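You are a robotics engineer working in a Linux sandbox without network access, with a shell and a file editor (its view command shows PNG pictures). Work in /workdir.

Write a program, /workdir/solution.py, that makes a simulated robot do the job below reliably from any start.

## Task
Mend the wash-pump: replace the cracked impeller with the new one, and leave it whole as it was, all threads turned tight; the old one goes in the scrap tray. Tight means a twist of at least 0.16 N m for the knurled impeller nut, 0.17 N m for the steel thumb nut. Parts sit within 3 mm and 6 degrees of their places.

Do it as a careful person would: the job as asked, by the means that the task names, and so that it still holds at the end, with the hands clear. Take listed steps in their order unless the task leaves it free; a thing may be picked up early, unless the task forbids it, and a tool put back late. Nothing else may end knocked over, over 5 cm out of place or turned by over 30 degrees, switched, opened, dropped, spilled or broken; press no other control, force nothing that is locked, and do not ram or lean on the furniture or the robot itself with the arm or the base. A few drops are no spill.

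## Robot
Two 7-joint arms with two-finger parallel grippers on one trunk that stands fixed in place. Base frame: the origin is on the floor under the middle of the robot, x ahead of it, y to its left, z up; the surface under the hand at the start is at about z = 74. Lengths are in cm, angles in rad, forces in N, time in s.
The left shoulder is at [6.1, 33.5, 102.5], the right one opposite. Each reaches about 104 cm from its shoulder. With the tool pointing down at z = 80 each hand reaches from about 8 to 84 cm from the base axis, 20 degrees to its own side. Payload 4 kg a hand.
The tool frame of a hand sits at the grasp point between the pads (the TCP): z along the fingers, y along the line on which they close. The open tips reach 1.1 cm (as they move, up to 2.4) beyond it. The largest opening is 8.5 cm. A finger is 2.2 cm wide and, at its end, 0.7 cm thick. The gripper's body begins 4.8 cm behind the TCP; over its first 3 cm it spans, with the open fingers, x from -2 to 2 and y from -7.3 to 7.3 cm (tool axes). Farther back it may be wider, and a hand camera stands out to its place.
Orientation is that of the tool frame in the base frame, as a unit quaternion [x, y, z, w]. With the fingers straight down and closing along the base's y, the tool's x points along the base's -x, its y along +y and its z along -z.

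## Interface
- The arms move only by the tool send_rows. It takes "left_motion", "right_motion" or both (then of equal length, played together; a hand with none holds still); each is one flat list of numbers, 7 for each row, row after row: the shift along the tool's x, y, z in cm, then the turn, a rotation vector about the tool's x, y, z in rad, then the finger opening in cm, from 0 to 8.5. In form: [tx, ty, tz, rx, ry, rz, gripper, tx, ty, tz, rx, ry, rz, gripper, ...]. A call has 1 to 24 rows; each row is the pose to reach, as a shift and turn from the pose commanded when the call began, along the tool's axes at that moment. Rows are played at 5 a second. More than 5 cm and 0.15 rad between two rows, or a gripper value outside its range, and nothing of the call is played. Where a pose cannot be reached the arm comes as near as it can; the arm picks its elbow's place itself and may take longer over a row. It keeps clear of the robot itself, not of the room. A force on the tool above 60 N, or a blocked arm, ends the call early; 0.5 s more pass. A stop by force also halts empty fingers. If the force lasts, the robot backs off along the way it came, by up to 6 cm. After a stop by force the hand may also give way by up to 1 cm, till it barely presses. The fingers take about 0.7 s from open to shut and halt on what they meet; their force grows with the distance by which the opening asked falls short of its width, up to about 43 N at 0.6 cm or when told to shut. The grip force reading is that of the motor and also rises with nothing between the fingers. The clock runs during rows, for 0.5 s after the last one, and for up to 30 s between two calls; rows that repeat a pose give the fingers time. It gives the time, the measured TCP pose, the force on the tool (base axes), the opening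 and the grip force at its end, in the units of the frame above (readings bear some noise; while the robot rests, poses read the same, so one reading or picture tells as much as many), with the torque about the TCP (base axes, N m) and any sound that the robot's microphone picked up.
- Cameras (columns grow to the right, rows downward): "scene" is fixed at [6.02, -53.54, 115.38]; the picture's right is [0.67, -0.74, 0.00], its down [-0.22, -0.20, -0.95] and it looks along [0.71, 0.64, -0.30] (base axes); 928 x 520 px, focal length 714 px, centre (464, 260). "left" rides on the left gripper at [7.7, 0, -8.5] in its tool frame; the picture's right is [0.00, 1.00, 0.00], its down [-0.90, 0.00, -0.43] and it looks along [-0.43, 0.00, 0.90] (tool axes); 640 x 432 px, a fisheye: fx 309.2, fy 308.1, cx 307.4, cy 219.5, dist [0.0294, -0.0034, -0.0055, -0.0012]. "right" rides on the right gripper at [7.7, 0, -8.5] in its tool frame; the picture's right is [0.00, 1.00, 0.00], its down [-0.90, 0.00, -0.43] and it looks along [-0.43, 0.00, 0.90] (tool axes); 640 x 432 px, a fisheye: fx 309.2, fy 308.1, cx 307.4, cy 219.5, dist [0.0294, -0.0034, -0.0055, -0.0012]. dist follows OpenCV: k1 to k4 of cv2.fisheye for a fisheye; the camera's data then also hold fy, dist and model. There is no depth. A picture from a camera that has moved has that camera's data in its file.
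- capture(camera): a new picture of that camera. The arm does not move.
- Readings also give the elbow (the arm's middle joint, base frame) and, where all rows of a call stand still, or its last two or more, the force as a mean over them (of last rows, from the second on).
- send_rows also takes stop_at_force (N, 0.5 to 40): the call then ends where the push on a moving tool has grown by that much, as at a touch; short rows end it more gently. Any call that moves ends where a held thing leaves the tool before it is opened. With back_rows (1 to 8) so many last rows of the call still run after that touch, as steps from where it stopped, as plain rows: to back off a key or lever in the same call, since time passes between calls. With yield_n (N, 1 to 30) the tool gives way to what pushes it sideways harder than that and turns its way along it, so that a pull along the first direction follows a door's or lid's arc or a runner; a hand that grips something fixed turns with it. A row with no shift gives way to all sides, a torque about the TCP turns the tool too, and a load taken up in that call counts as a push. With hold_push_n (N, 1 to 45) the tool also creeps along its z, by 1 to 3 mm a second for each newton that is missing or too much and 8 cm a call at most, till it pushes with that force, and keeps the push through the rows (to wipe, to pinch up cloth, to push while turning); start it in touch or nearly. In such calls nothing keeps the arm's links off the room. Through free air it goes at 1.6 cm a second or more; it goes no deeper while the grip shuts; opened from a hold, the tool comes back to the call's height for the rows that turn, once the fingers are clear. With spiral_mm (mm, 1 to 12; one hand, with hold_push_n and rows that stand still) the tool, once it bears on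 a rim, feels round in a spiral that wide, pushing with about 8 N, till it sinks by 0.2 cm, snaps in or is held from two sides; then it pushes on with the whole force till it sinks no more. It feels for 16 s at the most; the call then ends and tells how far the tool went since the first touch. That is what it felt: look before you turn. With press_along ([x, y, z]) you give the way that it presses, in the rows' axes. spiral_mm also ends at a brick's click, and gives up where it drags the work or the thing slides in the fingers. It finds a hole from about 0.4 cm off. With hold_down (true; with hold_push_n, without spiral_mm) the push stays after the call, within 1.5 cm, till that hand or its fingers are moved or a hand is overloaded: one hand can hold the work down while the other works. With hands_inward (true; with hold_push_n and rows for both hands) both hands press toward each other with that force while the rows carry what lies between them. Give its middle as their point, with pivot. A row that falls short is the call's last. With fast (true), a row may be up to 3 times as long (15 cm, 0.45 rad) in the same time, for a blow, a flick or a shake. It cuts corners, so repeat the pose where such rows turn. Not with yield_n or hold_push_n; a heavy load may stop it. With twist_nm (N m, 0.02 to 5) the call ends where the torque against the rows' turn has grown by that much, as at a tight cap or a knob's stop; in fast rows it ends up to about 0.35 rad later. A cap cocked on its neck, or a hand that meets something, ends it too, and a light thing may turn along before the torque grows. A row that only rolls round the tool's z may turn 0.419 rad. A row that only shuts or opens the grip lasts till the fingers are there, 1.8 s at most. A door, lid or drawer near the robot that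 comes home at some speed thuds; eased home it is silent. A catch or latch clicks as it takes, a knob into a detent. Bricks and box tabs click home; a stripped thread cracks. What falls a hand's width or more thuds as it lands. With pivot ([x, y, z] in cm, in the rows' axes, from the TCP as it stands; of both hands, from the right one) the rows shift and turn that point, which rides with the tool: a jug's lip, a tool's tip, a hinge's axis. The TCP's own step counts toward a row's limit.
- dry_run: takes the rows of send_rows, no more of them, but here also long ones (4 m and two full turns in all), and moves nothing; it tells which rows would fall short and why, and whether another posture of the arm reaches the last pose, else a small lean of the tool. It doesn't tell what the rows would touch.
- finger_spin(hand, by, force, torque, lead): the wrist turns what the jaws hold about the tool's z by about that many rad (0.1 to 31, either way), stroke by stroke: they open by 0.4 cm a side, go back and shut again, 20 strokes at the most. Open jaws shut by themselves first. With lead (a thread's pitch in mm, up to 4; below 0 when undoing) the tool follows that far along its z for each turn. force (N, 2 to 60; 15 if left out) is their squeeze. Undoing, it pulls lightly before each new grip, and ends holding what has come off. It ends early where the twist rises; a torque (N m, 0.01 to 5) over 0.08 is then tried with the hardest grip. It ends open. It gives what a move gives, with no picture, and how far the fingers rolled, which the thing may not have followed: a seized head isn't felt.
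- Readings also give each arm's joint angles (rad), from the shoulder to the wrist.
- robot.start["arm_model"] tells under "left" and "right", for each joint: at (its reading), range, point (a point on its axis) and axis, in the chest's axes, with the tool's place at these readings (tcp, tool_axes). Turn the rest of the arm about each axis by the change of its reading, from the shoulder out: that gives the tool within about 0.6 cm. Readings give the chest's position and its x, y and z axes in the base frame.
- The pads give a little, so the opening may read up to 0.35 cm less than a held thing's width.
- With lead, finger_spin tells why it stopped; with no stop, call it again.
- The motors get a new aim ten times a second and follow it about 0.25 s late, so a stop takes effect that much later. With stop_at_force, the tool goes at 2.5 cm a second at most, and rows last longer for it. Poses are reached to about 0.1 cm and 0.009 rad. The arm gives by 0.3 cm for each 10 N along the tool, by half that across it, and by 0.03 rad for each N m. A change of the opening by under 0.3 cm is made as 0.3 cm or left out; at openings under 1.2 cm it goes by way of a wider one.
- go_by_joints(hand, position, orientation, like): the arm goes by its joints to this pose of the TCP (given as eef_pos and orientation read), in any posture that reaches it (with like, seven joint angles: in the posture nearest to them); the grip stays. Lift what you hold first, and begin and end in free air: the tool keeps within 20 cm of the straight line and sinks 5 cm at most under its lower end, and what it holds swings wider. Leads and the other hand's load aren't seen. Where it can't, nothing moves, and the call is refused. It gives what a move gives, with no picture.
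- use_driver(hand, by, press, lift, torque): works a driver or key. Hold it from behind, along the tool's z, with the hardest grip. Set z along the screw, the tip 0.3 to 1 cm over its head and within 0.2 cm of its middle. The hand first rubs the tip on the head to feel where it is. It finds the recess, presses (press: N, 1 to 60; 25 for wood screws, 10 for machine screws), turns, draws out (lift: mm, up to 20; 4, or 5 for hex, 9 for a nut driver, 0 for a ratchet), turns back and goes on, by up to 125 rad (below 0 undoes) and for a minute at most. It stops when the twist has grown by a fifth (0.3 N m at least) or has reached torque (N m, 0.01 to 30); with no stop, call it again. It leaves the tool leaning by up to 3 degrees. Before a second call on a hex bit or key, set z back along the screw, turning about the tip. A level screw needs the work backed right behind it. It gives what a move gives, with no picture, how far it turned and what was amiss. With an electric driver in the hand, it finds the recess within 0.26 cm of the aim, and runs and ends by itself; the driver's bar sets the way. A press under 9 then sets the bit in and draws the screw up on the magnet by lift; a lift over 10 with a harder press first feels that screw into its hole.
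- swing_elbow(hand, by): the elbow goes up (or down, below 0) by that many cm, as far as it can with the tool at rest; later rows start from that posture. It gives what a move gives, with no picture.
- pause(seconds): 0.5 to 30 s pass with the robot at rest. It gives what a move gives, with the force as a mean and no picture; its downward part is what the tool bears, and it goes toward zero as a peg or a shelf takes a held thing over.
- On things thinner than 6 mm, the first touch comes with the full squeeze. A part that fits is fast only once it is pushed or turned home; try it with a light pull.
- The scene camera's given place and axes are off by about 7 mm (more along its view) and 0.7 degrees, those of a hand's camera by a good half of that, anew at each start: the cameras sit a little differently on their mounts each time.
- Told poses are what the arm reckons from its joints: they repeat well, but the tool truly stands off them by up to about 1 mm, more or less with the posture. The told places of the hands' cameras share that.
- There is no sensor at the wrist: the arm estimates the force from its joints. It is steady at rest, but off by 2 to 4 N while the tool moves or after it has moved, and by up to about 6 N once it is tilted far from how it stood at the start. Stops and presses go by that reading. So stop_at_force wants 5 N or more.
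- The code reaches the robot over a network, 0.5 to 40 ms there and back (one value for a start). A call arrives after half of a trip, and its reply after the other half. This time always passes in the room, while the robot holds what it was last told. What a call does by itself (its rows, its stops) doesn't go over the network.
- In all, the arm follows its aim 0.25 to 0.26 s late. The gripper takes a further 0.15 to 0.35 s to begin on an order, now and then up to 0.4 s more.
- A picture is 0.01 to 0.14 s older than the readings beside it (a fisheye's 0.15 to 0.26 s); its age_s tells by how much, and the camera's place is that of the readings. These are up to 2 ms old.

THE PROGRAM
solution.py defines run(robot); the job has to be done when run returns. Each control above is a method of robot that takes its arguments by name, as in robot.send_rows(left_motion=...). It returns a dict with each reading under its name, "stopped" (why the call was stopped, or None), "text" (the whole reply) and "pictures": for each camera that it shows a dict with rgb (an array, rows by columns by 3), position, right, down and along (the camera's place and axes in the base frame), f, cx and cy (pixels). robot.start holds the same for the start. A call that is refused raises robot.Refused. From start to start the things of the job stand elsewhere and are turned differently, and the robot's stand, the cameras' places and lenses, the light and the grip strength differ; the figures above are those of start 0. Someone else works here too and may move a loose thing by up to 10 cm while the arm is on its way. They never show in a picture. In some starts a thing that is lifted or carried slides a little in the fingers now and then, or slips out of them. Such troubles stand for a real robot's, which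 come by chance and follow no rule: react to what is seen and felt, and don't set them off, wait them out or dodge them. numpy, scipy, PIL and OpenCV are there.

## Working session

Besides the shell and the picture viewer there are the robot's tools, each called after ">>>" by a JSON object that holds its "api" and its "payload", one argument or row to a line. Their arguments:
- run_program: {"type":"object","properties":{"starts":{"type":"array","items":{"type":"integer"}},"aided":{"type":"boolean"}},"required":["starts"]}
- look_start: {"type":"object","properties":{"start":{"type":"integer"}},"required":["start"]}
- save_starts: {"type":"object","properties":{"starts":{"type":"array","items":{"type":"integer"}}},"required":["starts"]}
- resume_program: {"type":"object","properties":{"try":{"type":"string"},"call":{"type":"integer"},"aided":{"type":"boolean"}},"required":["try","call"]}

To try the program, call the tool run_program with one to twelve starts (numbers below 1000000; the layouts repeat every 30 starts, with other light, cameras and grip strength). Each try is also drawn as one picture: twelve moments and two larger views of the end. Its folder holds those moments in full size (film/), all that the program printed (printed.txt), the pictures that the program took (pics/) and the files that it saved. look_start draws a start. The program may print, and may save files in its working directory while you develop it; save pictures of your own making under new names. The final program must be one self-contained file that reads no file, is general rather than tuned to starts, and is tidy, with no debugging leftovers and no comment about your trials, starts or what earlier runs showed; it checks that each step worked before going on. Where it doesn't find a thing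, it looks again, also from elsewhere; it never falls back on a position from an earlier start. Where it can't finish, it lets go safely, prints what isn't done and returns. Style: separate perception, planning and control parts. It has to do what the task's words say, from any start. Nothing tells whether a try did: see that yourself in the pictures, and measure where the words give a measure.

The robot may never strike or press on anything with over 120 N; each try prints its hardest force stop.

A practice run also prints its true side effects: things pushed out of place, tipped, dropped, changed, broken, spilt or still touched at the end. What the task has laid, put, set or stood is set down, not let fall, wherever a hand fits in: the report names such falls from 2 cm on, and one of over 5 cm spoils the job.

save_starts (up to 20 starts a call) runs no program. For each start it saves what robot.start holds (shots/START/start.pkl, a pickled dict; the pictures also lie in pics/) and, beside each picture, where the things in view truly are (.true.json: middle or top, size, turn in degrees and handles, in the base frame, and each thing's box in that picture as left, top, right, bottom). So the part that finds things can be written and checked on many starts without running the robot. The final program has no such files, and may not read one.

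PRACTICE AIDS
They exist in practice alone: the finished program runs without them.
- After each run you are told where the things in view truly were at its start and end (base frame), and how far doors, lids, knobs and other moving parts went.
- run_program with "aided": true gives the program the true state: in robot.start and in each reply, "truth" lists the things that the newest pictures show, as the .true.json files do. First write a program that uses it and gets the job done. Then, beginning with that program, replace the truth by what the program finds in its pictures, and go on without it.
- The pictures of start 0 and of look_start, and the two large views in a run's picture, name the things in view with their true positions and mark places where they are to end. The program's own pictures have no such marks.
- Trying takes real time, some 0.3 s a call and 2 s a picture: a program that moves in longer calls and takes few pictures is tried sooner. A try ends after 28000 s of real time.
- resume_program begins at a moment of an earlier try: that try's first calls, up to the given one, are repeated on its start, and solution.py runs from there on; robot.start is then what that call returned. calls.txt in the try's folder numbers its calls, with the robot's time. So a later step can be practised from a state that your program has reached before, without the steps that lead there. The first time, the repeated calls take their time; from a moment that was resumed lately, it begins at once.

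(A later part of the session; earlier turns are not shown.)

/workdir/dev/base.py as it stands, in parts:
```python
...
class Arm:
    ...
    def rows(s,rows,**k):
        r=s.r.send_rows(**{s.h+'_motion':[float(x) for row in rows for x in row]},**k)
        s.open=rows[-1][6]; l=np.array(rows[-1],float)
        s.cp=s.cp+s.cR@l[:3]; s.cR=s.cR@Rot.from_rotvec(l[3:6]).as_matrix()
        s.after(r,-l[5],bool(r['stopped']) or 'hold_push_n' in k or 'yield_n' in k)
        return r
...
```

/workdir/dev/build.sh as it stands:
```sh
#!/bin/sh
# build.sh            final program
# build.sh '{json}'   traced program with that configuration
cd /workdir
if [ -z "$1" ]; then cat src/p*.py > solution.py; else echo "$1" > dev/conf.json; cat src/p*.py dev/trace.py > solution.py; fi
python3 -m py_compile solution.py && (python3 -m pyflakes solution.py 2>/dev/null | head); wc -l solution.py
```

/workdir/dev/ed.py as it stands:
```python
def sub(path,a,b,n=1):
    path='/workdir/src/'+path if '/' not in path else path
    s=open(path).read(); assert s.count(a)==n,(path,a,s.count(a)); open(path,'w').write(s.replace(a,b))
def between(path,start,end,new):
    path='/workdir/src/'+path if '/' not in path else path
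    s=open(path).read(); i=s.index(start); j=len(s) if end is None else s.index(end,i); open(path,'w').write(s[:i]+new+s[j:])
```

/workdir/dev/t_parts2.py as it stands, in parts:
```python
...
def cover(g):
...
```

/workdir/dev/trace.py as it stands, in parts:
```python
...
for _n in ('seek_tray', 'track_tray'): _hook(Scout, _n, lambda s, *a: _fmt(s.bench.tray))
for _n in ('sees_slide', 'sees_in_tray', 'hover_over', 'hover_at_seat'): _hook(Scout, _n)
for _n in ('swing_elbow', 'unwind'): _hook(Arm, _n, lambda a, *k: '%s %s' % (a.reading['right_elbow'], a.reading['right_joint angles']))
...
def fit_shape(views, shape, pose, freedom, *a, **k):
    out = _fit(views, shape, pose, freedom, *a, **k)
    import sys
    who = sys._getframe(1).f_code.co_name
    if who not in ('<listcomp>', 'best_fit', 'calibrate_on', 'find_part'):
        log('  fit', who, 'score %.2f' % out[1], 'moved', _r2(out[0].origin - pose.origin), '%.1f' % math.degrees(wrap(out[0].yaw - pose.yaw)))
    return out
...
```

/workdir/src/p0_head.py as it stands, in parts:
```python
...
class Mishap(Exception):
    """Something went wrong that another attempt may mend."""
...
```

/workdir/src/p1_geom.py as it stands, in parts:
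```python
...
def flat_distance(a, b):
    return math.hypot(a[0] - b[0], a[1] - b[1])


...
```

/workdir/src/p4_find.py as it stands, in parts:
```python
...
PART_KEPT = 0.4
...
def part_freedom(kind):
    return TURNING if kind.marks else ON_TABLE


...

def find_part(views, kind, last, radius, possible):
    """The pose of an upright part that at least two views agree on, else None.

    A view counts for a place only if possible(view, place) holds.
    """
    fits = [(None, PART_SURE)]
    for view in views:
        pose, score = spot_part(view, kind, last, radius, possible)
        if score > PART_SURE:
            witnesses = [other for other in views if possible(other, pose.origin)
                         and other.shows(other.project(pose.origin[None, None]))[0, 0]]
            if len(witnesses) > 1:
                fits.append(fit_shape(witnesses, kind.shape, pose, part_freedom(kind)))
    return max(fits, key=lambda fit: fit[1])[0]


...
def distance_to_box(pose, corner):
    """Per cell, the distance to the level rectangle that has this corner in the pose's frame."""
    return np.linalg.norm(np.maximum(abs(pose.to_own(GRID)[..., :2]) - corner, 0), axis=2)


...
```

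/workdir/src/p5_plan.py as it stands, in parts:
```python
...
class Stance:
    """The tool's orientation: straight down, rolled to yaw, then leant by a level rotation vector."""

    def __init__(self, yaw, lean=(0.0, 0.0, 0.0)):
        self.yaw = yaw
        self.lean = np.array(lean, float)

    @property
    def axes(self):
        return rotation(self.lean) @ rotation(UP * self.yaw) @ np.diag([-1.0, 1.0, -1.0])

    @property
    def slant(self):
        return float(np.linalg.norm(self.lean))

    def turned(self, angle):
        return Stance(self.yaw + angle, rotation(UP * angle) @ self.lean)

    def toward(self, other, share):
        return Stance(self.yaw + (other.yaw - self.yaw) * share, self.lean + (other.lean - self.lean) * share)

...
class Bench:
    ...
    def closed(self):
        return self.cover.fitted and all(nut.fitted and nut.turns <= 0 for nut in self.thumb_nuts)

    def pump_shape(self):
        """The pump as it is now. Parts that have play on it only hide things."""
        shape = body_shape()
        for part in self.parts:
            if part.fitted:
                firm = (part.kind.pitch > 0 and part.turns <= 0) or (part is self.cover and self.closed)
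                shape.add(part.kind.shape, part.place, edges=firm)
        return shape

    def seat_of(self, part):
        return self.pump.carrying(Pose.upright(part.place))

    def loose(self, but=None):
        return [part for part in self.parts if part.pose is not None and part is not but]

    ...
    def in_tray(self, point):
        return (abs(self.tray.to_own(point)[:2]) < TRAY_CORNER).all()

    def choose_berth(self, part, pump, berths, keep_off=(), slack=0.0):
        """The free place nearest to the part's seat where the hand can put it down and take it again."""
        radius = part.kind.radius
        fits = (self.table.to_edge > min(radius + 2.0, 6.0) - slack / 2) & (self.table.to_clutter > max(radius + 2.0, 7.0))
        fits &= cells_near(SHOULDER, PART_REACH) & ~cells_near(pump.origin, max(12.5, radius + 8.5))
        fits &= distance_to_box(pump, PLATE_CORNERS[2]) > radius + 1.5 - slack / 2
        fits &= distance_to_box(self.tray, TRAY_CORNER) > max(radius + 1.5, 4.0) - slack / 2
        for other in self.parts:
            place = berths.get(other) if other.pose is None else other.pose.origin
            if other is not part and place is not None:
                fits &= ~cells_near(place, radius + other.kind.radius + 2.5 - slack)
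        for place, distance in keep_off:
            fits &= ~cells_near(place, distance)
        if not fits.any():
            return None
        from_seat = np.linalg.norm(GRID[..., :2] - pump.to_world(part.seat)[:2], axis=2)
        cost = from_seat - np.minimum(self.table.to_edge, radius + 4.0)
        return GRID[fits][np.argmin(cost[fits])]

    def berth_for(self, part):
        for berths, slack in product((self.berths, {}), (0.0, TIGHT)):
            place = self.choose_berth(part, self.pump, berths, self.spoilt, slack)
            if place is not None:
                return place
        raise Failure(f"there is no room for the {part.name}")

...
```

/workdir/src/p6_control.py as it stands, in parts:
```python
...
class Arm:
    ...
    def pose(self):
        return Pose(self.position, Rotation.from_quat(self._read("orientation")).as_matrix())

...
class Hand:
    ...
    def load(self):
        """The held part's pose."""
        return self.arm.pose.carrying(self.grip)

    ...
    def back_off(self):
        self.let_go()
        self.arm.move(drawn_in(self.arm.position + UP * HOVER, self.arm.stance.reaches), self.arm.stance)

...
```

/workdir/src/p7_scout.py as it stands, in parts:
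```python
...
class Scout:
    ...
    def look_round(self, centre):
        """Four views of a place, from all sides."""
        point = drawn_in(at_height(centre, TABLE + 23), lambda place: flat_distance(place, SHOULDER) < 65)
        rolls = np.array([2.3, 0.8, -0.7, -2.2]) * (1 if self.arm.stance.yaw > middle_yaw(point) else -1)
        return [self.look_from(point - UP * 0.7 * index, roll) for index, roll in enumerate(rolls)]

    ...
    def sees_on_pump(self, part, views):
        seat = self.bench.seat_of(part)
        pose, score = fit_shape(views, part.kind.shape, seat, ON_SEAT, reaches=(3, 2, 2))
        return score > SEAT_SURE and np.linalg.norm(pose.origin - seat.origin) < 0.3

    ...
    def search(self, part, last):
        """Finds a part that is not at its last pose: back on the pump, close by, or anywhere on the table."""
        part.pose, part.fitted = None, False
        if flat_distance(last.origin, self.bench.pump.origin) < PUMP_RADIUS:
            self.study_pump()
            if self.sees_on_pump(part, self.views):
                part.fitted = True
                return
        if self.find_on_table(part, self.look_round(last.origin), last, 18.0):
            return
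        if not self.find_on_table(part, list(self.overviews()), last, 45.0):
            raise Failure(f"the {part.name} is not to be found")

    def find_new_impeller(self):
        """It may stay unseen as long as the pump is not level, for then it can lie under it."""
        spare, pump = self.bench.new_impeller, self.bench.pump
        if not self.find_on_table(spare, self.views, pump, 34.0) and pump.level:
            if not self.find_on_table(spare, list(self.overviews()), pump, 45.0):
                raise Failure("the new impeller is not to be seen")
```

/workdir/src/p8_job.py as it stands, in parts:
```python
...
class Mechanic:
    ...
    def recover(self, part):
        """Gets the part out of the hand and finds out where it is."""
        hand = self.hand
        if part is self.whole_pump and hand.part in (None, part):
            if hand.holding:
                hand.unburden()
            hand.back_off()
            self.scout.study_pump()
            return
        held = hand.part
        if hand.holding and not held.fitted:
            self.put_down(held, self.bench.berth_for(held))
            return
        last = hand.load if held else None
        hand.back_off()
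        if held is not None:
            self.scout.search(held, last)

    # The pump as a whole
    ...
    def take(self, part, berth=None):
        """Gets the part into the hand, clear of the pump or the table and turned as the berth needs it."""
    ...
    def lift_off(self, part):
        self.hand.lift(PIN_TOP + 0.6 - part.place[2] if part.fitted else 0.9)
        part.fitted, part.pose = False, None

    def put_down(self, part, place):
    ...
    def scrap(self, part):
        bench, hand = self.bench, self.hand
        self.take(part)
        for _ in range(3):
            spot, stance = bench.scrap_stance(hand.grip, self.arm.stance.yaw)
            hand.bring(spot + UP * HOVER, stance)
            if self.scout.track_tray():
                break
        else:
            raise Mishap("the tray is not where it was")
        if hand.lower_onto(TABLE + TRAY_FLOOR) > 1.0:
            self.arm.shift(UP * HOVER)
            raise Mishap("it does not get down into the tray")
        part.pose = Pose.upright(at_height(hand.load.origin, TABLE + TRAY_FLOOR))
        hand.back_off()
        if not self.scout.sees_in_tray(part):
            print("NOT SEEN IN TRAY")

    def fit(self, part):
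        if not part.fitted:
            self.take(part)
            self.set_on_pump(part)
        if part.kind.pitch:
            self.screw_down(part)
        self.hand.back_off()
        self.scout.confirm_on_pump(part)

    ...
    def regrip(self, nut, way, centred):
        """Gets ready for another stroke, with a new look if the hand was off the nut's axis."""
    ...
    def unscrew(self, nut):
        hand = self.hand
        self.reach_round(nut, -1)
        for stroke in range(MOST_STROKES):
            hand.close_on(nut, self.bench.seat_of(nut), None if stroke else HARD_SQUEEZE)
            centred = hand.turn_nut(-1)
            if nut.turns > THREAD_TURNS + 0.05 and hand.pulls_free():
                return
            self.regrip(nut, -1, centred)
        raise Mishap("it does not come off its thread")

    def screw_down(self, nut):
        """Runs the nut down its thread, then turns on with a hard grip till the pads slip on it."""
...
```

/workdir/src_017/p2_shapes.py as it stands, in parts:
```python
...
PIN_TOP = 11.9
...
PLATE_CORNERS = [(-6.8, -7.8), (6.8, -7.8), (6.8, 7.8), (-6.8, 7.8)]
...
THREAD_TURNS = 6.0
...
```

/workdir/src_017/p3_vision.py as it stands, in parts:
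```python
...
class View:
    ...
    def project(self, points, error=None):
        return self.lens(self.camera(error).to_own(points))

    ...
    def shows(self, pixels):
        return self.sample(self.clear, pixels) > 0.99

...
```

```bash
cd /workdir; cat > /tmp/e.py <<'EOF'
exec(open('/workdir/dev/ed.py').read())
sub('p5_plan.py','''        fits &= distance_to_box(pump, PLATE_CORNERS[2]) > radius + 1.5 - slack / 2
''','''        fits &= distance_to_box(pump, PLATE_CORNERS[2]) > max(radius + 1.5, 3.5) - slack / 2
''')
sub('p5_plan.py','''        cost = from_seat - np.minimum(self.table.to_edge, radius + 4.0)
''','''        cost = from_seat - 1.2 * np.minimum(self.table.to_edge, radius + 6.0)
''')
sub('p2_shapes.py','''    @property
    def place(self):''','''    @property
    def seated(self):
        return self.fitted and self.turns * self.kind.pitch <= 0

    @property
    def place(self):''')
sub('p5_plan.py','''        return self.cover.fitted and all(nut.fitted and nut.turns <= 0 for nut in self.thumb_nuts)''','''        return all(part.seated for part in (self.cover, *self.thumb_nuts))''')
sub('p5_plan.py','''(part.kind.pitch > 0 and part.turns <= 0)''','''(part.kind.pitch > 0 and part.seated)''')
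sub('p7_scout.py','''            if not part.fitted:
                raise Mishap("it is not on its seat")
''','''            if not part.seated:
                raise Mishap("it is not on its seat")
''')
sub('p7_scout.py','''            if self.sees_on_pump(part, self.views):
                part.fitted = True
                return
''','''            for part.turns in (part.turns, THREAD_TURNS, THREAD_TURNS / 2, 0.0):
                if self.sees_on_pump(part, self.views):
                    part.fitted = True
                    return
''')
sub('p7_scout.py','''    def find_new_impeller(self):''','''    def check_round(self, centre):
        """Makes sure of the loose parts near a place, and searches for those that are not where they were."""
        bench, views = self.bench, self.look_round(centre)
        for part in bench.loose(but=bench.old_impeller):
            if flat_distance(part.pose.origin, centre) < part.kind.radius + 13.0:
                seeing = witnesses(views, part.pose.origin, partial(bench.could_stand, part))
                if seeing and fit_shape(seeing, part.kind.shape, part.pose, part_freedom(part.kind))[1] < PART_KEPT:
                    self.search(part, part.pose)

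    def find_new_impeller(self):''')
sub('p4_find.py','''def find_part(''','''def witnesses(views, place, possible):
    return [view for view in views if possible(view, place) and view.shows(view.project(place[None, None]))[0, 0]]


def find_part(''')
sub('p4_find.py','''            witnesses = [other for other in views if possible(other, pose.origin)
                         and other.shows(other.project(pose.origin[None, None]))[0, 0]]
            if len(witnesses) > 1:
                fits.append(fit_shape(witnesses, kind.shape, pose, part_freedom(kind)))''','''            seeing = witnesses(views, pose.origin, possible)
            if len(seeing) > 1:
                fits.append(fit_shape(seeing, kind.shape, pose, part_freedom(kind)))''')
sub('p8_job.py','''        held = hand.part
        if hand.holding and not held.fitted:
            self.put_down(held, self.bench.berth_for(held))
            return
        last = hand.load if held else None
        hand.back_off()
        if held is not None:
            self.scout.search(held, last)
''','''        held, site = hand.part, self.arm.position
        if hand.holding and not held.fitted:
            self.put_down(held, self.bench.berth_for(held))
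        else:
            last = hand.load if held else None
            hand.back_off()
            if held is not None:
                self.scout.search(held, last)
        self.scout.check_round(site)
''')
sub('p8_job.py','''        self.take(part)
        for _ in range(3):
            spot, stance''','''        if part.pose is not None and bench.in_tray(part.pose.origin):
            return
        self.take(part)
        for _ in range(3):
            spot, stance''')
sub('p8_job.py','''            print("NOT SEEN IN TRAY")
''','''            self.scout.search(part, part.pose)
            raise Mishap("it is not seen in the tray")
''')
sub('p8_job.py','''            self.regrip(nut, -1, centred)
        raise Mishap''','''            self.regrip(nut, -1, centred)
        hand.back_off()
        self.scout.search(nut, self.bench.seat_of(nut))
        raise Mishap''')
EOF
python3 /tmp/e.py; sed -i "s/for _n in ('sees_slide', /for _n in ('check_round', 'sees_slide', /" dev/trace.py; dev/build.sh '{}'
```

```text
1935 solution.py
```

```bash
cd /workdir; dev/build.sh '{"last":12,"state":"/workdir/runs/017_start3/state_02.pkl"}'
```

```text
1935 solution.py
```

>>> {"api": "resume_program", "payload": {
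  "try": "017_start3",
  "call": 51,
  "aided": true
}}

```text
start 3: the program ran to its end; ended at 1062 s after 533 calls; force stops 0; side effects: none; picture: runs/022_start3/film.png
truly, at the start (base frame, cm): wash pump motor middle [65.4, -23.6, 80.8], turned -32.0 degrees; diffuser ring middle [65.1, -23.4, 83.4], turned -32.0 degrees; pump cover middle [64.9, -23.0, 87.0], turned -32.0 degrees; steel thumb nut middle [67.9, -18.3, 85.7], turned -32.0 degrees; steel thumb nut middle [59.1, -23.1, 85.1], turned -32.0 degrees; steel thumb nut middle [67.6, -28.4, 86.3], turned -32.0 degrees; scrap top [70.2, 6.9, 74.4], turned 53.0 degrees; scrap tray middle [70.2, 6.9, 75.4], turned 53.0 degrees
truly, at the end (base frame, cm): wash pump motor middle [61.1, -15.8, 80.0], turned -29.0 degrees; new impeller middle [61.0, -15.8, 82.8], turned -70.0 degrees; thrust collar middle [61.1, -15.7, 84.1], turned -32.0 degrees; diffuser ring middle [72.5, -21.2, 75.0], turned -28.0 degrees; pump cover middle [57.0, -31.5, 76.6], turned -28.0 degrees; knurled impeller nut middle [61.1, -15.8, 85.1], turned 145.0 degrees; steel thumb nut middle [68.0, -5.4, 74.7], turned 98.0 degrees; steel thumb nut middle [59.2, -3.0, 74.7], turned 168.0 degrees; steel thumb nut middle [74.5, -27.8, 74.7], turned -88.0 degrees; cracked impeller middle [68.0, 6.3, 75.3], turned -58.0 degrees; scrap top [70.2, 6.9, 74.4], turned 53.0 degrees
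truly, parts that move: white mailer left lid wing turns from 90 (shut) to 0 (open) degrees: 0 at the start, 0 to 0 on the way, 0 at the end; white mailer tuck flap turns from 90 (shut) to 0 (open) degrees: -0 at the start, -0 to -0 on the way, -0 at the end; white mailer lid turns from 90 (shut) to 0 (open) degrees: -0 at the start, -0 to -0 on the way, -0 at the end; white mailer left back ear turns from 90 (shut) to 0 (open) degrees: 0 at the start, 0 to 0 on the way, 0 at the end
The knurled impeller nut takes a twist of 0.34 N m.
The pump is mended.
```

```bash
cd /workdir; grep -v "  pic\|  fit\|turn_nut\|close_on" runs/022_start3/trace.txt | cut -c1-170 | sed -n '1,22p'; cat > dev/maxf.py <<'EOF'
import sys,re,glob
for r in sys.argv[1:]:
    out=[]
    for l in open(r+'/rows.txt'):
        m=re.search(r' F \[(.*?)\]',l); F=[float(x) for x in m.group(1).split(',')]
        h=(F[0]**2+F[1]**2)**.5
        if h>9 or F[2]>14 or 'heard' in l or 'short' in l: out.append(l.split()[0]+':'+m.group(1).replace(' ','')+(' '+l[l.index('heard'):][:20].strip() if 'heard' in l else '')+(' short' if 'short' in l else ''))
    print(r,len(out),*out[:14])
EOF
python3 dev/maxf.py runs/022_start3
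```

```text
  51    0.0 == STEP 2 take off the thumb nut 1 (0 s)
  56   95.5 track_pump  -> True P[61.02 -15.53 74.00] -118.1/0.0 true [61.1, -15.8, 80.0] -29/0
  56   95.5 hover_at_seat thumb nut 1  -> S(-5.43 0.00) 
  61  107.7 back_off  -> None p[64.04, -20.47, 91.56] F[-1.8, -0.2, -1.3] op 3.29 0.0 turns 0.86 true [64.1, -20.7, 85.0] -75/0
  67  119.1 track_pump  -> True P[61.00 -15.61 74.00] -118.3/0.0 true [61.1, -15.8, 80.0] -29/0
  67  119.1 hover_at_seat thumb nut 1  -> S(-5.43 0.00) 
 112  223.1 pulls_free  -> True p[63.98, -20.61, 87.95] F[-1.5, -2.5, -2.3] op 2.48 20.8 turns 6.88 true [64.1, -20.7, 85.8] -87/0
 114  225.6 lift 1.700 -> None p[64.0, -20.52, 89.69] F[0.3, 0.3, -0.1] op 2.48 20.7 turns 6.88 true [64.1, -20.6, 87.6] -100/0
 116  232.9 lower_onto 74.000 -> 0.006 p[74.32, -27.68, 76.79] F[-1.2, -1.0, 0.2] op 2.48 21.0 turns 6.88 true [74.5, -27.8, 74.7] -88/0
 118  235.1 back_off  -> None p[74.37, -27.75, 81.31] F[-0.6, -2.0, -0.9] op 3.29 0.0 turns 6.88 true [74.5, -27.8, 74.7] -88/0
 120  236.1 sees_standing thumb nut 1 -> True P[74.38 -27.66 74.00] -170.0/0.0 true [74.5, -27.8, 74.7] -88/0
 120  236.1 put_down thumb nut 1 [74.40 -27.60 74.00] -> None 
 120  236.1 == STEP 3 take off the thumb nut 2 (306 s)
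 127  248.9 track_pump  -> True P[61.04 -15.62 74.00] -118.3/0.0 true [61.1, -15.8, 80.0] -29/0
 127  248.9 hover_at_seat thumb nut 2  -> S(-5.27 0.00) 
 172  364.7 pulls_free  -> True p[63.78, -10.63, 87.85] F[-2.0, -1.0, -2.3] op 2.45 20.6 turns 6.88 true [63.9, -10.6, 85.8] -92/0
 174  368.3 lift 1.700 -> None p[63.83, -10.47, 89.69] F[-1.4, -0.6, -2.1] op 2.45 20.7 turns 6.88 true [63.9, -10.8, 87.5] 170/0
 178  377.2 lower_onto 74.000 -> 0.005 p[67.99, -5.16, 76.83] F[-1.0, -1.7, -0.2] op 2.45 20.9 turns 6.88 true [68.0, -5.4, 74.7] 98/0
 180  379.6 back_off  -> None p[68.01, -5.25, 81.42] F[0.7, -0.8, -1.3] op 3.29 0.1 turns 6.88 true [68.0, -5.4, 74.7] 98/0
 182  380.7 sees_standing thumb nut 2 -> True P[67.92 -5.20 74.00] 23.5/0.0 true [68.0, -5.4, 74.7] 98/0
 182  380.7 put_down thumb nut 2 [68.00 -5.20 74.00] -> None 
 182  380.7 == STEP 4 take off the thumb nut 3 (597 s)
runs/022_start3 0
```

```bash
cd /workdir; cat > /tmp/e.py <<'EOF'
exec(open('/workdir/dev/ed.py').read())
sub('p8_job.py','''PIN_TOP + 0.6 - part.place[2] if part.fitted else 0.9)''','''TABLE + PIN_TOP + 0.7 - self.hand.load.origin[2] if part.fitted else 0.9)''')
EOF
python3 /tmp/e.py; dev/build.sh '{}'
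```

```text
1935 solution.py
```

>>> {"api": "run_program", "payload": {
  "starts": [0,5,6,13,19,28,10,11,12,14,15,17],
  "aided": true
}}

```text
start 0: the program ran to its end; ended at 1698 s after 943 calls; force stops 0; side effects: none; picture: runs/023_start0/film.png
truly, at the start (base frame, cm): wash pump motor middle [69.9, -7.0, 80.8], turned -147.0 degrees; new impeller middle [64.1, -7.9, 74.9], turned -107.0 degrees; diffuser ring middle [70.1, -6.8, 83.4], turned -147.0 degrees; pump cover middle [70.6, -6.7, 87.0], turned -147.0 degrees; steel thumb nut middle [73.5, -11.5, 85.7], turned -147.0 degrees; steel thumb nut middle [73.0, -1.5, 85.1], turned -147.0 degrees; steel thumb nut middle [64.6, -6.9, 86.3], turned -147.0 degrees; scrap top [65.7, 14.5, 74.4], turned -57.0 degrees; scrap tray middle [65.7, 14.5, 75.4], turned -57.0 degrees
truly, at the end (base frame, cm): wash pump motor middle [70.2, -7.1, 80.0], turned -146.0 degrees; diffuser ring middle [70.3, -7.1, 82.6], turned -146.0 degrees; pump cover middle [70.3, -7.4, 86.2], turned -146.0 degrees; steel thumb nut middle [73.4, -11.9, 84.9], turned 41.0 degrees; steel thumb nut middle [72.7, -1.8, 84.9], turned 65.0 degrees; steel thumb nut middle [64.4, -7.5, 84.8], turned 17.0 degrees; cracked impeller middle [63.8, 13.4, 75.3], turned 108.0 degrees; scrap top [65.6, 14.5, 74.4], turned -57.0 degrees
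truly, parts that move: white mailer tuck flap turns from 90 (shut) to 0 (open) degrees: -0 at the start, -0 to -0 on the way, -0 at the end; white mailer left lid wing turns from 90 (shut) to 0 (open) degrees: 0 at the start, 0 to 0 on the way, 0 at the end
The knurled impeller nut takes a twist of 0.40 N m.
The thumb nut 1 takes a twist of 0.33 N m.
The thumb nut 2 takes a twist of 0.37 N m.
The thumb nut 3 takes a twist of 0.29 N m.
The pump is mended.

start 5: the program ran to its end; ended at 1653 s after 942 calls; force stops 0; side effects: none; picture: runs/023_start5/film.png
truly, at the start (base frame, cm): wash pump motor middle [65.7, -28.3, 80.0], turned -109.0 degrees; new impeller middle [68.2, -42.6, 74.9], turned -105.0 degrees; diffuser ring middle [65.7, -28.3, 82.6], turned -109.0 degrees; pump cover middle [65.9, -28.4, 86.2], turned -109.0 degrees; steel thumb nut middle [71.2, -30.2, 84.9], turned -109.0 degrees; steel thumb nut middle [64.6, -22.6, 84.9], turned -109.0 degrees; steel thumb nut middle [61.3, -32.1, 84.9], turned -109.0 degrees; scrap top [66.5, 1.7, 74.4], turned -143.0 degrees; scrap tray middle [66.5, 1.7, 75.4], turned -143.0 degrees
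truly, at the end (base frame, cm): wash pump motor middle [65.7, -28.3, 80.0], turned -110.0 degrees; new impeller middle [65.7, -28.3, 82.8], turned -107.0 degrees; diffuser ring middle [65.8, -28.2, 82.6], turned -110.0 degrees; pump cover middle [66.0, -28.4, 86.2], turned -110.0 degrees; steel thumb nut middle [71.1, -30.2, 84.9], turned -76.0 degrees; steel thumb nut middle [64.6, -22.6, 84.9], turned 158.0 degrees; steel thumb nut middle [61.3, -32.1, 84.8], turned 121.0 degrees; cracked impeller middle [64.8, 1.1, 75.3], turned -106.0 degrees; scrap top [66.5, 1.7, 74.4], turned -143.0 degrees
truly, parts that move: white mailer left lid wing turns from 90 (shut) to 0 (open) degrees: 0 at the start, 0 to 0 on the way, 0 at the end; white mailer tuck flap turns from 90 (shut) to 0 (open) degrees: -0 at the start, -0 to -0 on the way, -0 at the end; white mailer lid turns from 90 (shut) to 0 (open) degrees: -0 at the start, -0 to -0 on the way, -0 at the end; white mailer left back ear turns from 90 (shut) to 0 (open) degrees: 0 at the start, 0 to 0 on the way, 0 at the end
The knurled impeller nut takes a twist of 0.23 N m.
The thumb nut 1 takes a twist of 0.38 N m.
The thumb nut 2 takes a twist of 0.18 N m.
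The thumb nut 2 takes a twist of 0.30 N m.
The thumb nut 3 takes a twist of 0.43 N m.
The pump is mended.

start 6: the program ran to its end; ended at 1737 s after 975 calls; force stops 0; side effects: none; picture: runs/023_start6/film.png
truly, at the start (base frame, cm): wash pump motor middle [73.3, -31.7, 80.3], turned -123.0 degrees; new impeller middle [77.7, -39.6, 74.9], turned -125.0 degrees; diffuser ring middle [73.2, -31.6, 82.9], turned -123.0 degrees; pump cover middle [73.2, -31.6, 86.5], turned -123.0 degrees; knurled impeller nut middle [73.0, -31.5, 85.5], turned -123.0 degrees; steel thumb nut middle [77.9, -34.7, 85.5], turned -123.0 degrees; steel thumb nut middle [73.4, -25.8, 85.0], turned -123.0 degrees; steel thumb nut middle [67.9, -34.1, 85.0], turned -123.0 degrees; scrap top [76.0, -8.3, 74.4], turned 111.0 degrees; scrap tray middle [76.0, -8.3, 75.4], turned 111.0 degrees
truly, at the end (base frame, cm): wash pump motor middle [73.8, -31.5, 80.0], turned -123.0 degrees; diffuser ring middle [73.9, -31.4, 82.6], turned -122.0 degrees; pump cover middle [74.0, -31.7, 86.2], turned -123.0 degrees; knurled impeller nut middle [73.8, -31.5, 85.1], turned 148.0 degrees; steel thumb nut middle [78.7, -34.6, 84.9], turned 45.0 degrees; steel thumb nut middle [74.0, -25.7, 84.9], turned -103.0 degrees; steel thumb nut middle [68.6, -34.1, 84.8], turned -25.0 degrees; cracked impeller middle [74.1, -8.7, 75.3], turned -70.0 degrees; scrap top [76.0, -8.3, 74.4], turned 111.0 degrees
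truly, parts that move: white mailer tuck flap turns from 90 (shut) to 0 (open) degrees: -0 at the start, -0 to -0 on the way, -0 at the end; white mailer left lid wing turns from 90 (shut) to 0 (open) degrees: 0 at the start, 0 to 0 on the way, 0 at the end
The knurled impeller nut takes a twist of 0.44 N m.
The thumb nut 1 takes a twist of 0.32 N m.
The thumb nut 2 takes a twist of 0.32 N m.
The thumb nut 3 takes a twist of 0.42 N m.
The pump is mended.

start 13: the program ran to its end; ended at 1783 s after 1006 calls; force stops 0; side effects: none; picture: runs/023_start13/film.png
truly, at the start (base frame, cm): wash pump motor middle [71.0, -10.9, 80.0], turned -98.0 degrees; new impeller middle [69.6, -22.9, 74.9], turned -67.0 degrees; diffuser ring middle [71.0, -10.9, 82.6], turned -98.0 degrees; pump cover middle [71.2, -11.0, 86.2], turned -98.0 degrees; steel thumb nut middle [76.7, -11.8, 84.9], turned -98.0 degrees; steel thumb nut middle [68.8, -5.6, 84.9], turned -98.0 degrees; steel thumb nut middle [67.4, -15.5, 84.9], turned -98.0 degrees; scrap top [70.1, 17.3, 74.4], turned -123.0 degrees; scrap tray middle [70.1, 17.3, 75.4], turned -123.0 degrees
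truly, at the end (base frame, cm): wash pump motor middle [71.6, -10.7, 80.0], turned -97.0 degrees; new impeller middle [71.7, -10.7, 82.8], turned -68.0 degrees; diffuser ring middle [71.7, -10.6, 82.6], turned -93.0 degrees; pump cover middle [71.9, -10.8, 86.2], turned -98.0 degrees; steel thumb nut middle [77.4, -11.4, 84.9], turned 33.0 degrees; steel thumb nut middle [69.4, -5.3, 84.9], turned -10.0 degrees; steel thumb nut middle [68.1, -15.3, 84.8], turned 146.0 degrees; cracked impeller middle [68.6, 16.5, 75.3], turned -51.0 degrees; scrap top [70.1, 17.3, 74.4], turned -123.0 degrees
truly, parts that move: white mailer tuck flap turns from 90 (shut) to 0 (open) degrees: -0 at the start, -0 to -0 on the way, -0 at the end; white mailer left lid wing turns from 90 (shut) to 0 (open) degrees: 0 at the start, 0 to 0 on the way, 0 at the end; white mailer lid turns from 90 (shut) to 0 (open) degrees: -0 at the start, -0 to -0 on the way, -0 at the end; white mailer right lid wing turns from 90 (shut) to 0 (open) degrees: 0 at the start, 0 to 0 on the way, 0 at the end
Trying again (thumb nut 3: it is not in the fingers).
The knurled impeller nut takes a twist of 0.44 N m.
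The thumb nut 1 takes a twist of 0.28 N m.
The thumb nut 2 takes a twist of 0.38 N m.
The thumb nut 3 takes a twist of 0.42 N m.
The pump is mended.

start 19: the program ran to its end; ended at 1842 s after 1063 calls; force stops 0; side effects: none; picture: runs/023_start19/film.png
truly, at the start (base frame, cm): wash pump motor middle [75.3, -24.7, 80.7], turned -116.0 degrees; new impeller middle [71.5, -30.8, 74.9], turned -97.0 degrees; diffuser ring middle [75.4, -24.4, 83.3], turned -116.0 degrees; pump cover middle [75.8, -24.2, 86.9], turned -116.0 degrees; steel thumb nut middle [80.7, -26.8, 85.6], turned -116.0 degrees; steel thumb nut middle [75.1, -18.5, 85.0], turned -116.0 degrees; steel thumb nut middle [70.7, -27.5, 86.1], turned -116.0 degrees; scrap top [71.9, 10.2, 74.4], turned -82.0 degrees; scrap tray middle [71.9, 10.2, 75.4], turned -82.0 degrees
truly, at the end (base frame, cm): wash pump motor middle [75.5, -24.6, 80.0], turned -115.0 degrees; diffuser ring middle [75.7, -24.5, 82.6], turned -115.0 degrees; pump cover middle [75.8, -24.7, 86.2], turned -116.0 degrees; steel thumb nut middle [80.8, -27.0, 84.9], turned 4.0 degrees; steel thumb nut middle [75.0, -18.8, 84.9], turned 45.0 degrees; steel thumb nut middle [70.8, -27.9, 84.8], turned 110.0 degrees; cracked impeller middle [70.3, 9.4, 75.3], turned 147.0 degrees; scrap top [72.0, 10.2, 74.4], turned -82.0 degrees
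truly, parts that move: white mailer tuck flap turns from 90 (shut) to 0 (open) degrees: -0 at the start, -0 to -0 on the way, -0 at the end; white mailer left lid wing turns from 90 (shut) to 0 (open) degrees: 0 at the start, 0 to 0 on the way, 0 at the end; white mailer lid turns from 90 (shut) to 0 (open) degrees: -0 at the start, -0 to -0 on the way, -0 at the end; white mailer right lid wing turns from 90 (shut) to 0 (open) degrees: 0 at the start, 0 to 0 on the way, 0 at the end
Trying again (cracked impeller: it is not in the fingers).
The knurled impeller nut takes a twist of 0.45 N m.
Trying again (thumb nut 1: it has slid in the fingers).
The thumb nut 1 takes a twist of 0.33 N m.
The thumb nut 2 takes a twist of 0.34 N m.
The thumb nut 3 takes a twist of 0.38 N m.
The pump is mended.

start 28: the program ran to its end; ended at 1875 s after 1127 calls; force stops 0; side effects: none; picture: runs/023_start28/film.png
truly, at the start (base frame, cm): wash pump motor middle [66.6, -5.2, 80.0], turned -75.0 degrees; new impeller middle [65.3, -28.8, 74.9], turned -81.0 degrees; diffuser ring middle [66.6, -5.2, 82.6], turned -75.0 degrees; pump cover middle [66.8, -5.1, 86.2], turned -75.0 degrees; steel thumb nut middle [72.2, -3.7, 84.9], turned -75.0 degrees; steel thumb nut middle [62.4, -1.1, 84.9], turned -75.0 degrees; steel thumb nut middle [65.1, -10.8, 84.9], turned -75.0 degrees; scrap top [85.6, 13.8, 74.4], turned -83.0 degrees
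truly, at the end (base frame, cm): wash pump motor middle [66.8, -5.1, 80.0], turned -75.0 degrees; new impeller middle [66.9, -5.0, 82.8], turned -84.0 degrees; diffuser ring middle [67.0, -5.0, 82.6], turned -75.0 degrees; pump cover middle [67.1, -5.0, 86.2], turned -76.0 degrees; steel thumb nut middle [72.4, -3.5, 84.9], turned -126.0 degrees; steel thumb nut middle [62.7, -1.0, 84.9], turned -13.0 degrees; steel thumb nut middle [65.4, -10.7, 84.8], turned 133.0 degrees; cracked impeller middle [83.5, 13.0, 75.3], turned -131.0 degrees; scrap top [84.9, 13.8, 74.4], turned -84.0 degrees
truly, parts that move: white mailer tuck flap turns from 90 (shut) to 0 (open) degrees: -0 at the start, -0 to -0 on the way, -0 at the end; white mailer left lid wing turns from 90 (shut) to 0 (open) degrees: 0 at the start, 0 to 0 on the way, 0 at the end; white mailer lid turns from 90 (shut) to 0 (open) degrees: -0 at the start, -0 to -0 on the way, -0 at the end; white mailer left back ear turns from 90 (shut) to 0 (open) degrees: 0 at the start, 0 to 0 on the way, 0 at the end; white mailer right lid wing turns from 90 (shut) to 0 (open) degrees: 0 at the start, 0 to 0 on the way, 0 at the end
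The knurled impeller nut takes a twist of 0.41 N m.
Trying again (cover: it does not go on).
The thumb nut 1 takes a twist of 0.18 N m.
The thumb nut 1 takes a twist of 0.54 N m.
The thumb nut 2 takes a twist of 0.28 N m.
The thumb nut 3 takes a twist of 0.40 N m.
The pump is mended.

start 10: the program ran to its end; ended at 1691 s after 967 calls; force stops 0; side effects: none; picture: runs/023_start10/film.png
truly, at the start (base frame, cm): wash pump motor middle [65.1, -8.9, 80.0], turned -128.0 degrees; new impeller middle [58.9, -35.8, 74.9], turned -90.0 degrees; diffuser ring middle [65.1, -8.9, 82.6], turned -128.0 degrees; pump cover middle [65.3, -9.1, 86.2], turned -128.0 degrees; knurled impeller nut middle [65.1, -8.9, 85.1], turned -128.0 degrees; steel thumb nut middle [69.7, -12.5, 84.9], turned -128.0 degrees; steel thumb nut middle [65.9, -3.2, 84.9], turned -128.0 degrees; steel thumb nut middle [59.8, -11.1, 84.9], turned -128.0 degrees; scrap top [74.5, 17.6, 74.4], turned -92.0 degrees
truly, at the end (base frame, cm): wash pump motor middle [64.1, -9.4, 80.0], turned -134.0 degrees; new impeller middle [64.1, -9.3, 82.8], turned -91.0 degrees; diffuser ring middle [64.3, -9.3, 82.6], turned -134.0 degrees; pump cover middle [64.3, -9.6, 86.2], turned -135.0 degrees; knurled impeller nut middle [64.1, -9.4, 85.1], turned 147.0 degrees; steel thumb nut middle [68.3, -13.4, 84.9], turned -26.0 degrees; steel thumb nut middle [65.5, -3.7, 84.9], turned 81.0 degrees; steel thumb nut middle [58.5, -11.0, 84.8], turned 37.0 degrees; cracked impeller middle [72.4, 16.5, 75.3], turned 103.0 degrees; scrap top [74.4, 17.4, 74.4], turned -92.0 degrees
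truly, parts that move: white mailer tuck flap turns from 90 (shut) to 0 (open) degrees: -0 at the start, -0 to -0 on the way, -0 at the end; white mailer left lid wing turns from 90 (shut) to 0 (open) degrees: 0 at the start, 0 to 0 on the way, 0 at the end; white mailer lid turns from 90 (shut) to 0 (open) degrees: -0 at the start, -0 to -0 on the way, -0 at the end; white mailer right lid wing turns from 90 (shut) to 0 (open) degrees: 0 at the start, 0 to 0 on the way, 0 at the end; white mailer left back ear turns from 90 (shut) to 0 (open) degrees: 0 at the start, 0 to 0 on the way, 0 at the end
The knurled impeller nut takes a twist of 0.33 N m.
The thumb nut 1 takes a twist of 0.28 N m.
The thumb nut 2 takes a twist of 0.29 N m.
The thumb nut 3 takes a twist of 0.29 N m.
The pump is mended.

start 11: the program ran to its end; ended at 1778 s after 1030 calls; force stops 0; side effects: none; picture: runs/023_start11/film.png
truly, at the start (base frame, cm): wash pump motor middle [63.5, 1.8, 80.0], turned -84.0 degrees; new impeller middle [61.6, -25.4, 74.9], turned -92.0 degrees; diffuser ring middle [63.5, 1.8, 82.6], turned -84.0 degrees; pump cover middle [63.8, 1.8, 86.2], turned -84.0 degrees; steel thumb nut middle [69.3, 2.4, 84.9], turned -84.0 degrees; steel thumb nut middle [60.1, 6.4, 84.9], turned -84.0 degrees; steel thumb nut middle [61.2, -3.5, 84.9], turned -84.0 degrees; scrap top [78.9, 11.4, 74.4], turned -87.0 degrees; scrap tray middle [78.9, 11.4, 75.4], turned -87.0 degrees
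truly, at the end (base frame, cm): wash pump motor middle [63.7, 2.0, 80.0], turned -82.0 degrees; new impeller middle [63.6, 2.1, 82.8], turned -93.0 degrees; diffuser ring middle [63.7, 2.2, 82.6], turned -82.0 degrees; pump cover middle [63.9, 2.0, 86.2], turned -83.0 degrees; steel thumb nut middle [69.4, 2.8, 84.9], turned -161.0 degrees; steel thumb nut middle [60.1, 6.6, 84.9], turned 110.0 degrees; steel thumb nut middle [61.5, -3.4, 84.8], turned 86.0 degrees; cracked impeller middle [77.0, 10.4, 75.3], turned 168.0 degrees; scrap top [78.9, 11.4, 74.4], turned -87.0 degrees
truly, parts that move: white mailer tuck flap turns from 90 (shut) to 0 (open) degrees: -0 at the start, -0 to -0 on the way, -0 at the end; white mailer left lid wing turns from 90 (shut) to 0 (open) degrees: 0 at the start, 0 to 0 on the way, 0 at the end; white mailer lid turns from 90 (shut) to 0 (open) degrees: -0 at the start, -0 to -0 on the way, -0 at the end
The knurled impeller nut takes a twist of 0.42 N m.
The thumb nut 1 takes a twist of 0.34 N m.
The thumb nut 2 takes a twist of 0.29 N m.
The thumb nut 3 takes a twist of 0.31 N m.
The pump is mended.

start 12: the program ran to its end; ended at 1749 s after 1019 calls; force stops 0; side effects: none; picture: runs/023_start12/film.png
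truly, at the start (base frame, cm): wash pump motor middle [70.6, -34.5, 80.0], turned -71.0 degrees; new impeller middle [61.5, -41.2, 74.9], turned -86.0 degrees; diffuser ring middle [70.6, -34.5, 82.6], turned -71.0 degrees; pump cover middle [70.8, -34.4, 86.2], turned -71.0 degrees; steel thumb nut middle [76.1, -32.6, 84.9], turned -71.0 degrees; steel thumb nut middle [66.2, -30.7, 84.9], turned -71.0 degrees; steel thumb nut middle [69.5, -40.2, 84.9], turned -71.0 degrees; scrap top [73.0, -4.6, 74.4], turned 12.0 degrees
truly, at the end (base frame, cm): wash pump motor middle [70.9, -34.2, 80.0], turned -70.0 degrees; new impeller middle [71.0, -34.3, 82.8], turned -85.0 degrees; diffuser ring middle [71.0, -34.1, 82.6], turned -70.0 degrees; pump cover middle [71.3, -34.2, 86.2], turned -70.0 degrees; steel thumb nut middle [76.4, -32.3, 84.9], turned 117.0 degrees; steel thumb nut middle [66.5, -30.5, 84.9], turned 79.0 degrees; steel thumb nut middle [69.9, -40.0, 84.8], turned 163.0 degrees; cracked impeller middle [71.5, -5.1, 75.3], turned -77.0 degrees; scrap top [73.0, -4.6, 74.4], turned 12.0 degrees
truly, parts that move: white mailer left lid wing turns from 90 (shut) to 0 (open) degrees: 0 at the start, 0 to 0 on the way, 0 at the end; white mailer tuck flap turns from 90 (shut) to 0 (open) degrees: -0 at the start, -0 to -0 on the way, -0 at the end; white mailer lid turns from 90 (shut) to 0 (open) degrees: -0 at the start, -0 to -0 on the way, -0 at the end
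The knurled impeller nut takes a twist of 0.38 N m.
The thumb nut 1 takes a twist of 0.34 N m.
The thumb nut 2 takes a twist of 0.38 N m.
The thumb nut 3 takes a twist of 0.26 N m.
The pump is mended.

start 14: the program ran to its end; ended at 1718 s after 1000 calls; force stops 0; side effects: none; picture: runs/023_start14/film.png
truly, at the start (base frame, cm): wash pump motor middle [66.6, -6.2, 80.0], turned -86.0 degrees; new impeller middle [72.7, -20.2, 74.9], turned -80.0 degrees; diffuser ring middle [66.6, -6.2, 82.6], turned -86.0 degrees; pump cover middle [66.8, -6.2, 86.2], turned -86.0 degrees; knurled impeller nut middle [66.6, -6.2, 85.1], turned -86.0 degrees; steel thumb nut middle [72.3, -5.9, 84.9], turned -86.0 degrees; steel thumb nut middle [63.3, -1.4, 84.9], turned -86.0 degrees; steel thumb nut middle [64.0, -11.4, 84.9], turned -86.0 degrees; scrap top [68.7, 12.0, 74.4], turned -109.0 degrees; scrap tray middle [68.7, 12.0, 75.4], turned -109.0 degrees
truly, at the end (base frame, cm): wash pump motor middle [66.8, -6.0, 80.0], turned -87.0 degrees; new impeller middle [66.8, -6.1, 82.8], turned -81.0 degrees; diffuser ring middle [66.9, -5.9, 82.6], turned -86.0 degrees; pump cover middle [67.1, -6.1, 86.2], turned -87.0 degrees; knurled impeller nut middle [66.8, -6.0, 85.1], turned 129.0 degrees; steel thumb nut middle [72.6, -5.7, 84.9], turned 40.0 degrees; steel thumb nut middle [63.6, -1.2, 84.9], turned 93.0 degrees; steel thumb nut middle [64.2, -11.2, 84.8], turned -114.0 degrees; cracked impeller middle [67.0, 10.8, 75.3], turned 146.0 degrees; scrap top [68.7, 12.0, 74.4], turned -109.0 degrees
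truly, parts that move: white mailer tuck flap turns from 90 (shut) to 0 (open) degrees: -0 at the start, -0 to -0 on the way, -0 at the end; white mailer left lid wing turns from 90 (shut) to 0 (open) degrees: 0 at the start, 0 to 0 on the way, 0 at the end; white mailer lid turns from 90 (shut) to 0 (open) degrees: -0 at the start, -0 to -0 on the way, -0 at the end; white mailer left back ear turns from 90 (shut) to 0 (open) degrees: 0 at the start, 0 to 0 on the way, 0 at the end
The knurled impeller nut takes a twist of 0.46 N m.
The thumb nut 1 takes a twist of 0.36 N m.
The thumb nut 2 takes a twist of 0.35 N m.
The thumb nut 3 takes a twist of 0.37 N m.
The pump is mended.

start 15: the program ran to its end; ended at 1787 s after 1028 calls; force stops 0; side effects: none; picture: runs/023_start15/film.png
truly, at the start (base frame, cm): wash pump motor middle [67.6, -14.7, 80.0], turned -124.0 degrees; new impeller middle [60.1, -41.0, 74.9], turned -112.0 degrees; diffuser ring middle [67.6, -14.7, 82.6], turned -124.0 degrees; pump cover middle [67.8, -14.9, 86.2], turned -124.0 degrees; steel thumb nut middle [72.4, -18.0, 84.9], turned -124.0 degrees; steel thumb nut middle [68.0, -8.9, 84.9], turned -124.0 degrees; steel thumb nut middle [62.4, -17.3, 84.9], turned -124.0 degrees; scrap top [69.5, 4.3, 74.4], turned -83.0 degrees; scrap tray middle [69.5, 4.3, 75.4], turned -83.0 degrees
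truly, at the end (base frame, cm): wash pump motor middle [65.5, -14.3, 80.0], turned -124.0 degrees; new impeller middle [65.6, -14.3, 82.8], turned -113.0 degrees; diffuser ring middle [65.7, -14.2, 82.6], turned -124.0 degrees; pump cover middle [65.7, -14.4, 86.2], turned -126.0 degrees; steel thumb nut middle [70.3, -17.6, 84.9], turned 83.0 degrees; steel thumb nut middle [66.0, -8.5, 84.9], turned 134.0 degrees; steel thumb nut middle [60.3, -16.8, 84.8], turned 41.0 degrees; cracked impeller middle [67.9, 3.6, 75.3], turned 144.0 degrees; scrap top [69.5, 4.3, 74.4], turned -83.0 degrees
truly, parts that move: white mailer left lid wing turns from 90 (shut) to 0 (open) degrees: 0 at the start, 0 to 0 on the way, 0 at the end; white mailer tuck flap turns from 90 (shut) to 0 (open) degrees: -0 at the start, -0 to -0 on the way, -0 at the end; white mailer lid turns from 90 (shut) to 0 (open) degrees: -0 at the start, -0 to -0 on the way, -0 at the end; white mailer right lid wing turns from 90 (shut) to 0 (open) degrees: 0 at the start, 0 to 0 on the way, 0 at the end
The knurled impeller nut takes a twist of 0.41 N m.
The thumb nut 1 takes a twist of 0.40 N m.
Trying again (thumb nut 2: stopped in row 5 (right hand): the held thing left the tool; the commanded pose is now the measured one).
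Trying again (thumb nut 2: stopped in row 10 (right hand): the held thing left the tool; the commanded pose is now the measured one).
The thumb nut 2 takes a twist of 0.36 N m.
The thumb nut 3 takes a twist of 0.25 N m.
The pump is mended.

start 17: the program ran to its end; ended at 1664 s after 980 calls; force stops 0; side effects: none; picture: runs/023_start17/film.png
truly, at the start (base frame, cm): wash pump motor middle [65.4, -9.0, 80.0], turned -106.0 degrees; new impeller middle [54.7, -36.7, 74.9], turned -101.0 degrees; diffuser ring middle [65.4, -9.0, 82.6], turned -106.0 degrees; pump cover middle [65.7, -9.0, 86.2], turned -106.0 degrees; steel thumb nut middle [71.0, -10.6, 84.9], turned -106.0 degrees; steel thumb nut middle [64.1, -3.3, 84.9], turned -106.0 degrees; steel thumb nut middle [61.2, -12.9, 84.9], turned -106.0 degrees; scrap top [64.3, 12.0, 74.4], turned -118.0 degrees; scrap tray middle [64.3, 12.0, 75.4], turned -118.0 degrees
truly, at the end (base frame, cm): wash pump motor middle [64.0, -9.5, 80.0], turned -106.0 degrees; new impeller middle [64.0, -9.4, 82.8], turned -103.0 degrees; diffuser ring middle [64.0, -9.4, 82.6], turned -106.0 degrees; pump cover middle [64.2, -9.6, 86.2], turned -107.0 degrees; steel thumb nut middle [69.5, -11.1, 84.9], turned 19.0 degrees; steel thumb nut middle [64.7, 2.4, 74.7], turned 126.0 degrees; steel thumb nut middle [59.8, -13.5, 84.8], turned 89.0 degrees; cracked impeller middle [62.7, 10.8, 75.3], turned 173.0 degrees; scrap top [64.4, 12.1, 74.4], turned -118.0 degrees
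truly, parts that move: white mailer tuck flap turns from 90 (shut) to 0 (open) degrees: -0 at the start, -0 to -0 on the way, -0 at the end; white mailer left lid wing turns from 90 (shut) to 0 (open) degrees: 0 at the start, 0 to 0 on the way, 0 at the end; white mailer left back ear turns from 90 (shut) to 0 (open) degrees: 0 at the start, 0 to 0 on the way, 0 at the end; white mailer lid turns from 90 (shut) to 0 (open) degrees: -0 at the start, -0 to -0 on the way, -0 at the end; white mailer right lid wing turns from 90 (shut) to 0 (open) degrees: 0 at the start, 0 to 0 on the way, 0 at the end
The knurled impeller nut takes a twist of 0.46 N m.
The thumb nut 1 takes a twist of 0.40 N m.
The thumb nut 2 takes a twist of 0.43 N m.
Trying again (thumb nut 3: the fingers met something on their way down).
Trying again (thumb nut 3: the fingers met something on their way down).
Trying again (thumb nut 3: the fingers met something on their way down).
Trying again (thumb nut 3: the fingers met something on their way down).
Trying again (thumb nut 3: the fingers met something on their way down).
Trying again (thumb nut 3: the fingers met something on their way down).
Stopped: thumb nut 3: the fingers met something on their way down.
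Not done: fit the thumb nut 3; put the pump back in its place; look over the finished pump.
```

```bash
cd /workdir; python3 dev/maxf.py runs/023_start*; r=runs/023_start17; grep -v "  pic" $r/trace.txt | awk '/STEP 17/{f=1} f' | head -16 | cut -c1-200; grep "put_down thumb nut 3\|sees_standing thumb nut 3" $r/trace.txt | head -2| cut -c1-200
```

```text
runs/023_start0 0
runs/023_start10 0
runs/023_start11 0
runs/023_start12 0
runs/023_start13 0
runs/023_start14 0
runs/023_start15 0
runs/023_start17 1 629:-7.3,-6.8,-0.2
runs/023_start19 0
runs/023_start28 0
runs/023_start5 0
runs/023_start6 0
 843 1476.4 == STEP 17 fit the thumb nut 3 (2764 s)
 848 1483.2   fit sees_standing score 0.03 moved [0.13 0.09 0.00] 0.0
 861 1498.8 find_on_table thumb nut 3  P[58.38 3.35 74.00] 35.8/0.0 18.000 -> True P[64.75 2.48 74.00] 35.8/0.0 true [64.7, 2.4, 74.7] 126/0
 861 1498.8 search thumb nut 3 P[58.38 3.35 74.00] 35.8/0.0 -> None P[64.75 2.48 74.00] 35.8/0.0 true [64.7, 2.4, 74.7] 126/0
 861 1498.8 sees_standing thumb nut 3 -> False P[64.75 2.48 74.00] 35.8/0.0 true [64.7, 2.4, 74.7] 126/0
 866 1508.1   fit sees_standing score 0.78 moved [-0.05 -0.05 0.00] 0.0
 866 1508.1 sees_standing thumb nut 3 -> True P[64.70 2.43 74.00] 35.8/0.0 true [64.7, 2.4, 74.7] 126/0
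 866 1508.1 hover_over thumb nut 3 None -> S(-0.95 0.00) 
 873 1515.2 back_off  -> None p[64.62, 2.48, 83.63] F[-2.3, -0.3, 0.4] op 3.24 0.1 
 886 1530.9   fit check_round score 0.88 moved [0.04 0.03 0.00] 0.0
 886 1530.9 check_round [64.73 2.50 79.06] -> None 
 886 1530.9 recover thumb nut 3 -> None 
 891 1539.5   fit sees_standing score 0.79 moved [0.05 0.02 0.00] 0.0
 891 1539.5 sees_standing thumb nut 3 -> True P[64.75 2.46 74.00] 35.8/0.0 true [64.7, 2.4, 74.7] 126/0
 891 1539.5 hover_over thumb nut 3 None -> S(-0.95 0.00) 
 894 1543.9 back_off  -> None p[64.96, 2.64, 83.53] F[-1.6, -2.5, -0.3] op 3.24 0.1 
 259  527.9 sees_standing thumb nut 3 -> True P[58.38 3.35 74.00] 35.8/0.0 true [58.3, 3.3, 74.7] 123/0
 259  527.9 put_down thumb nut 3 [58.40 3.20 74.00] -> None 
```

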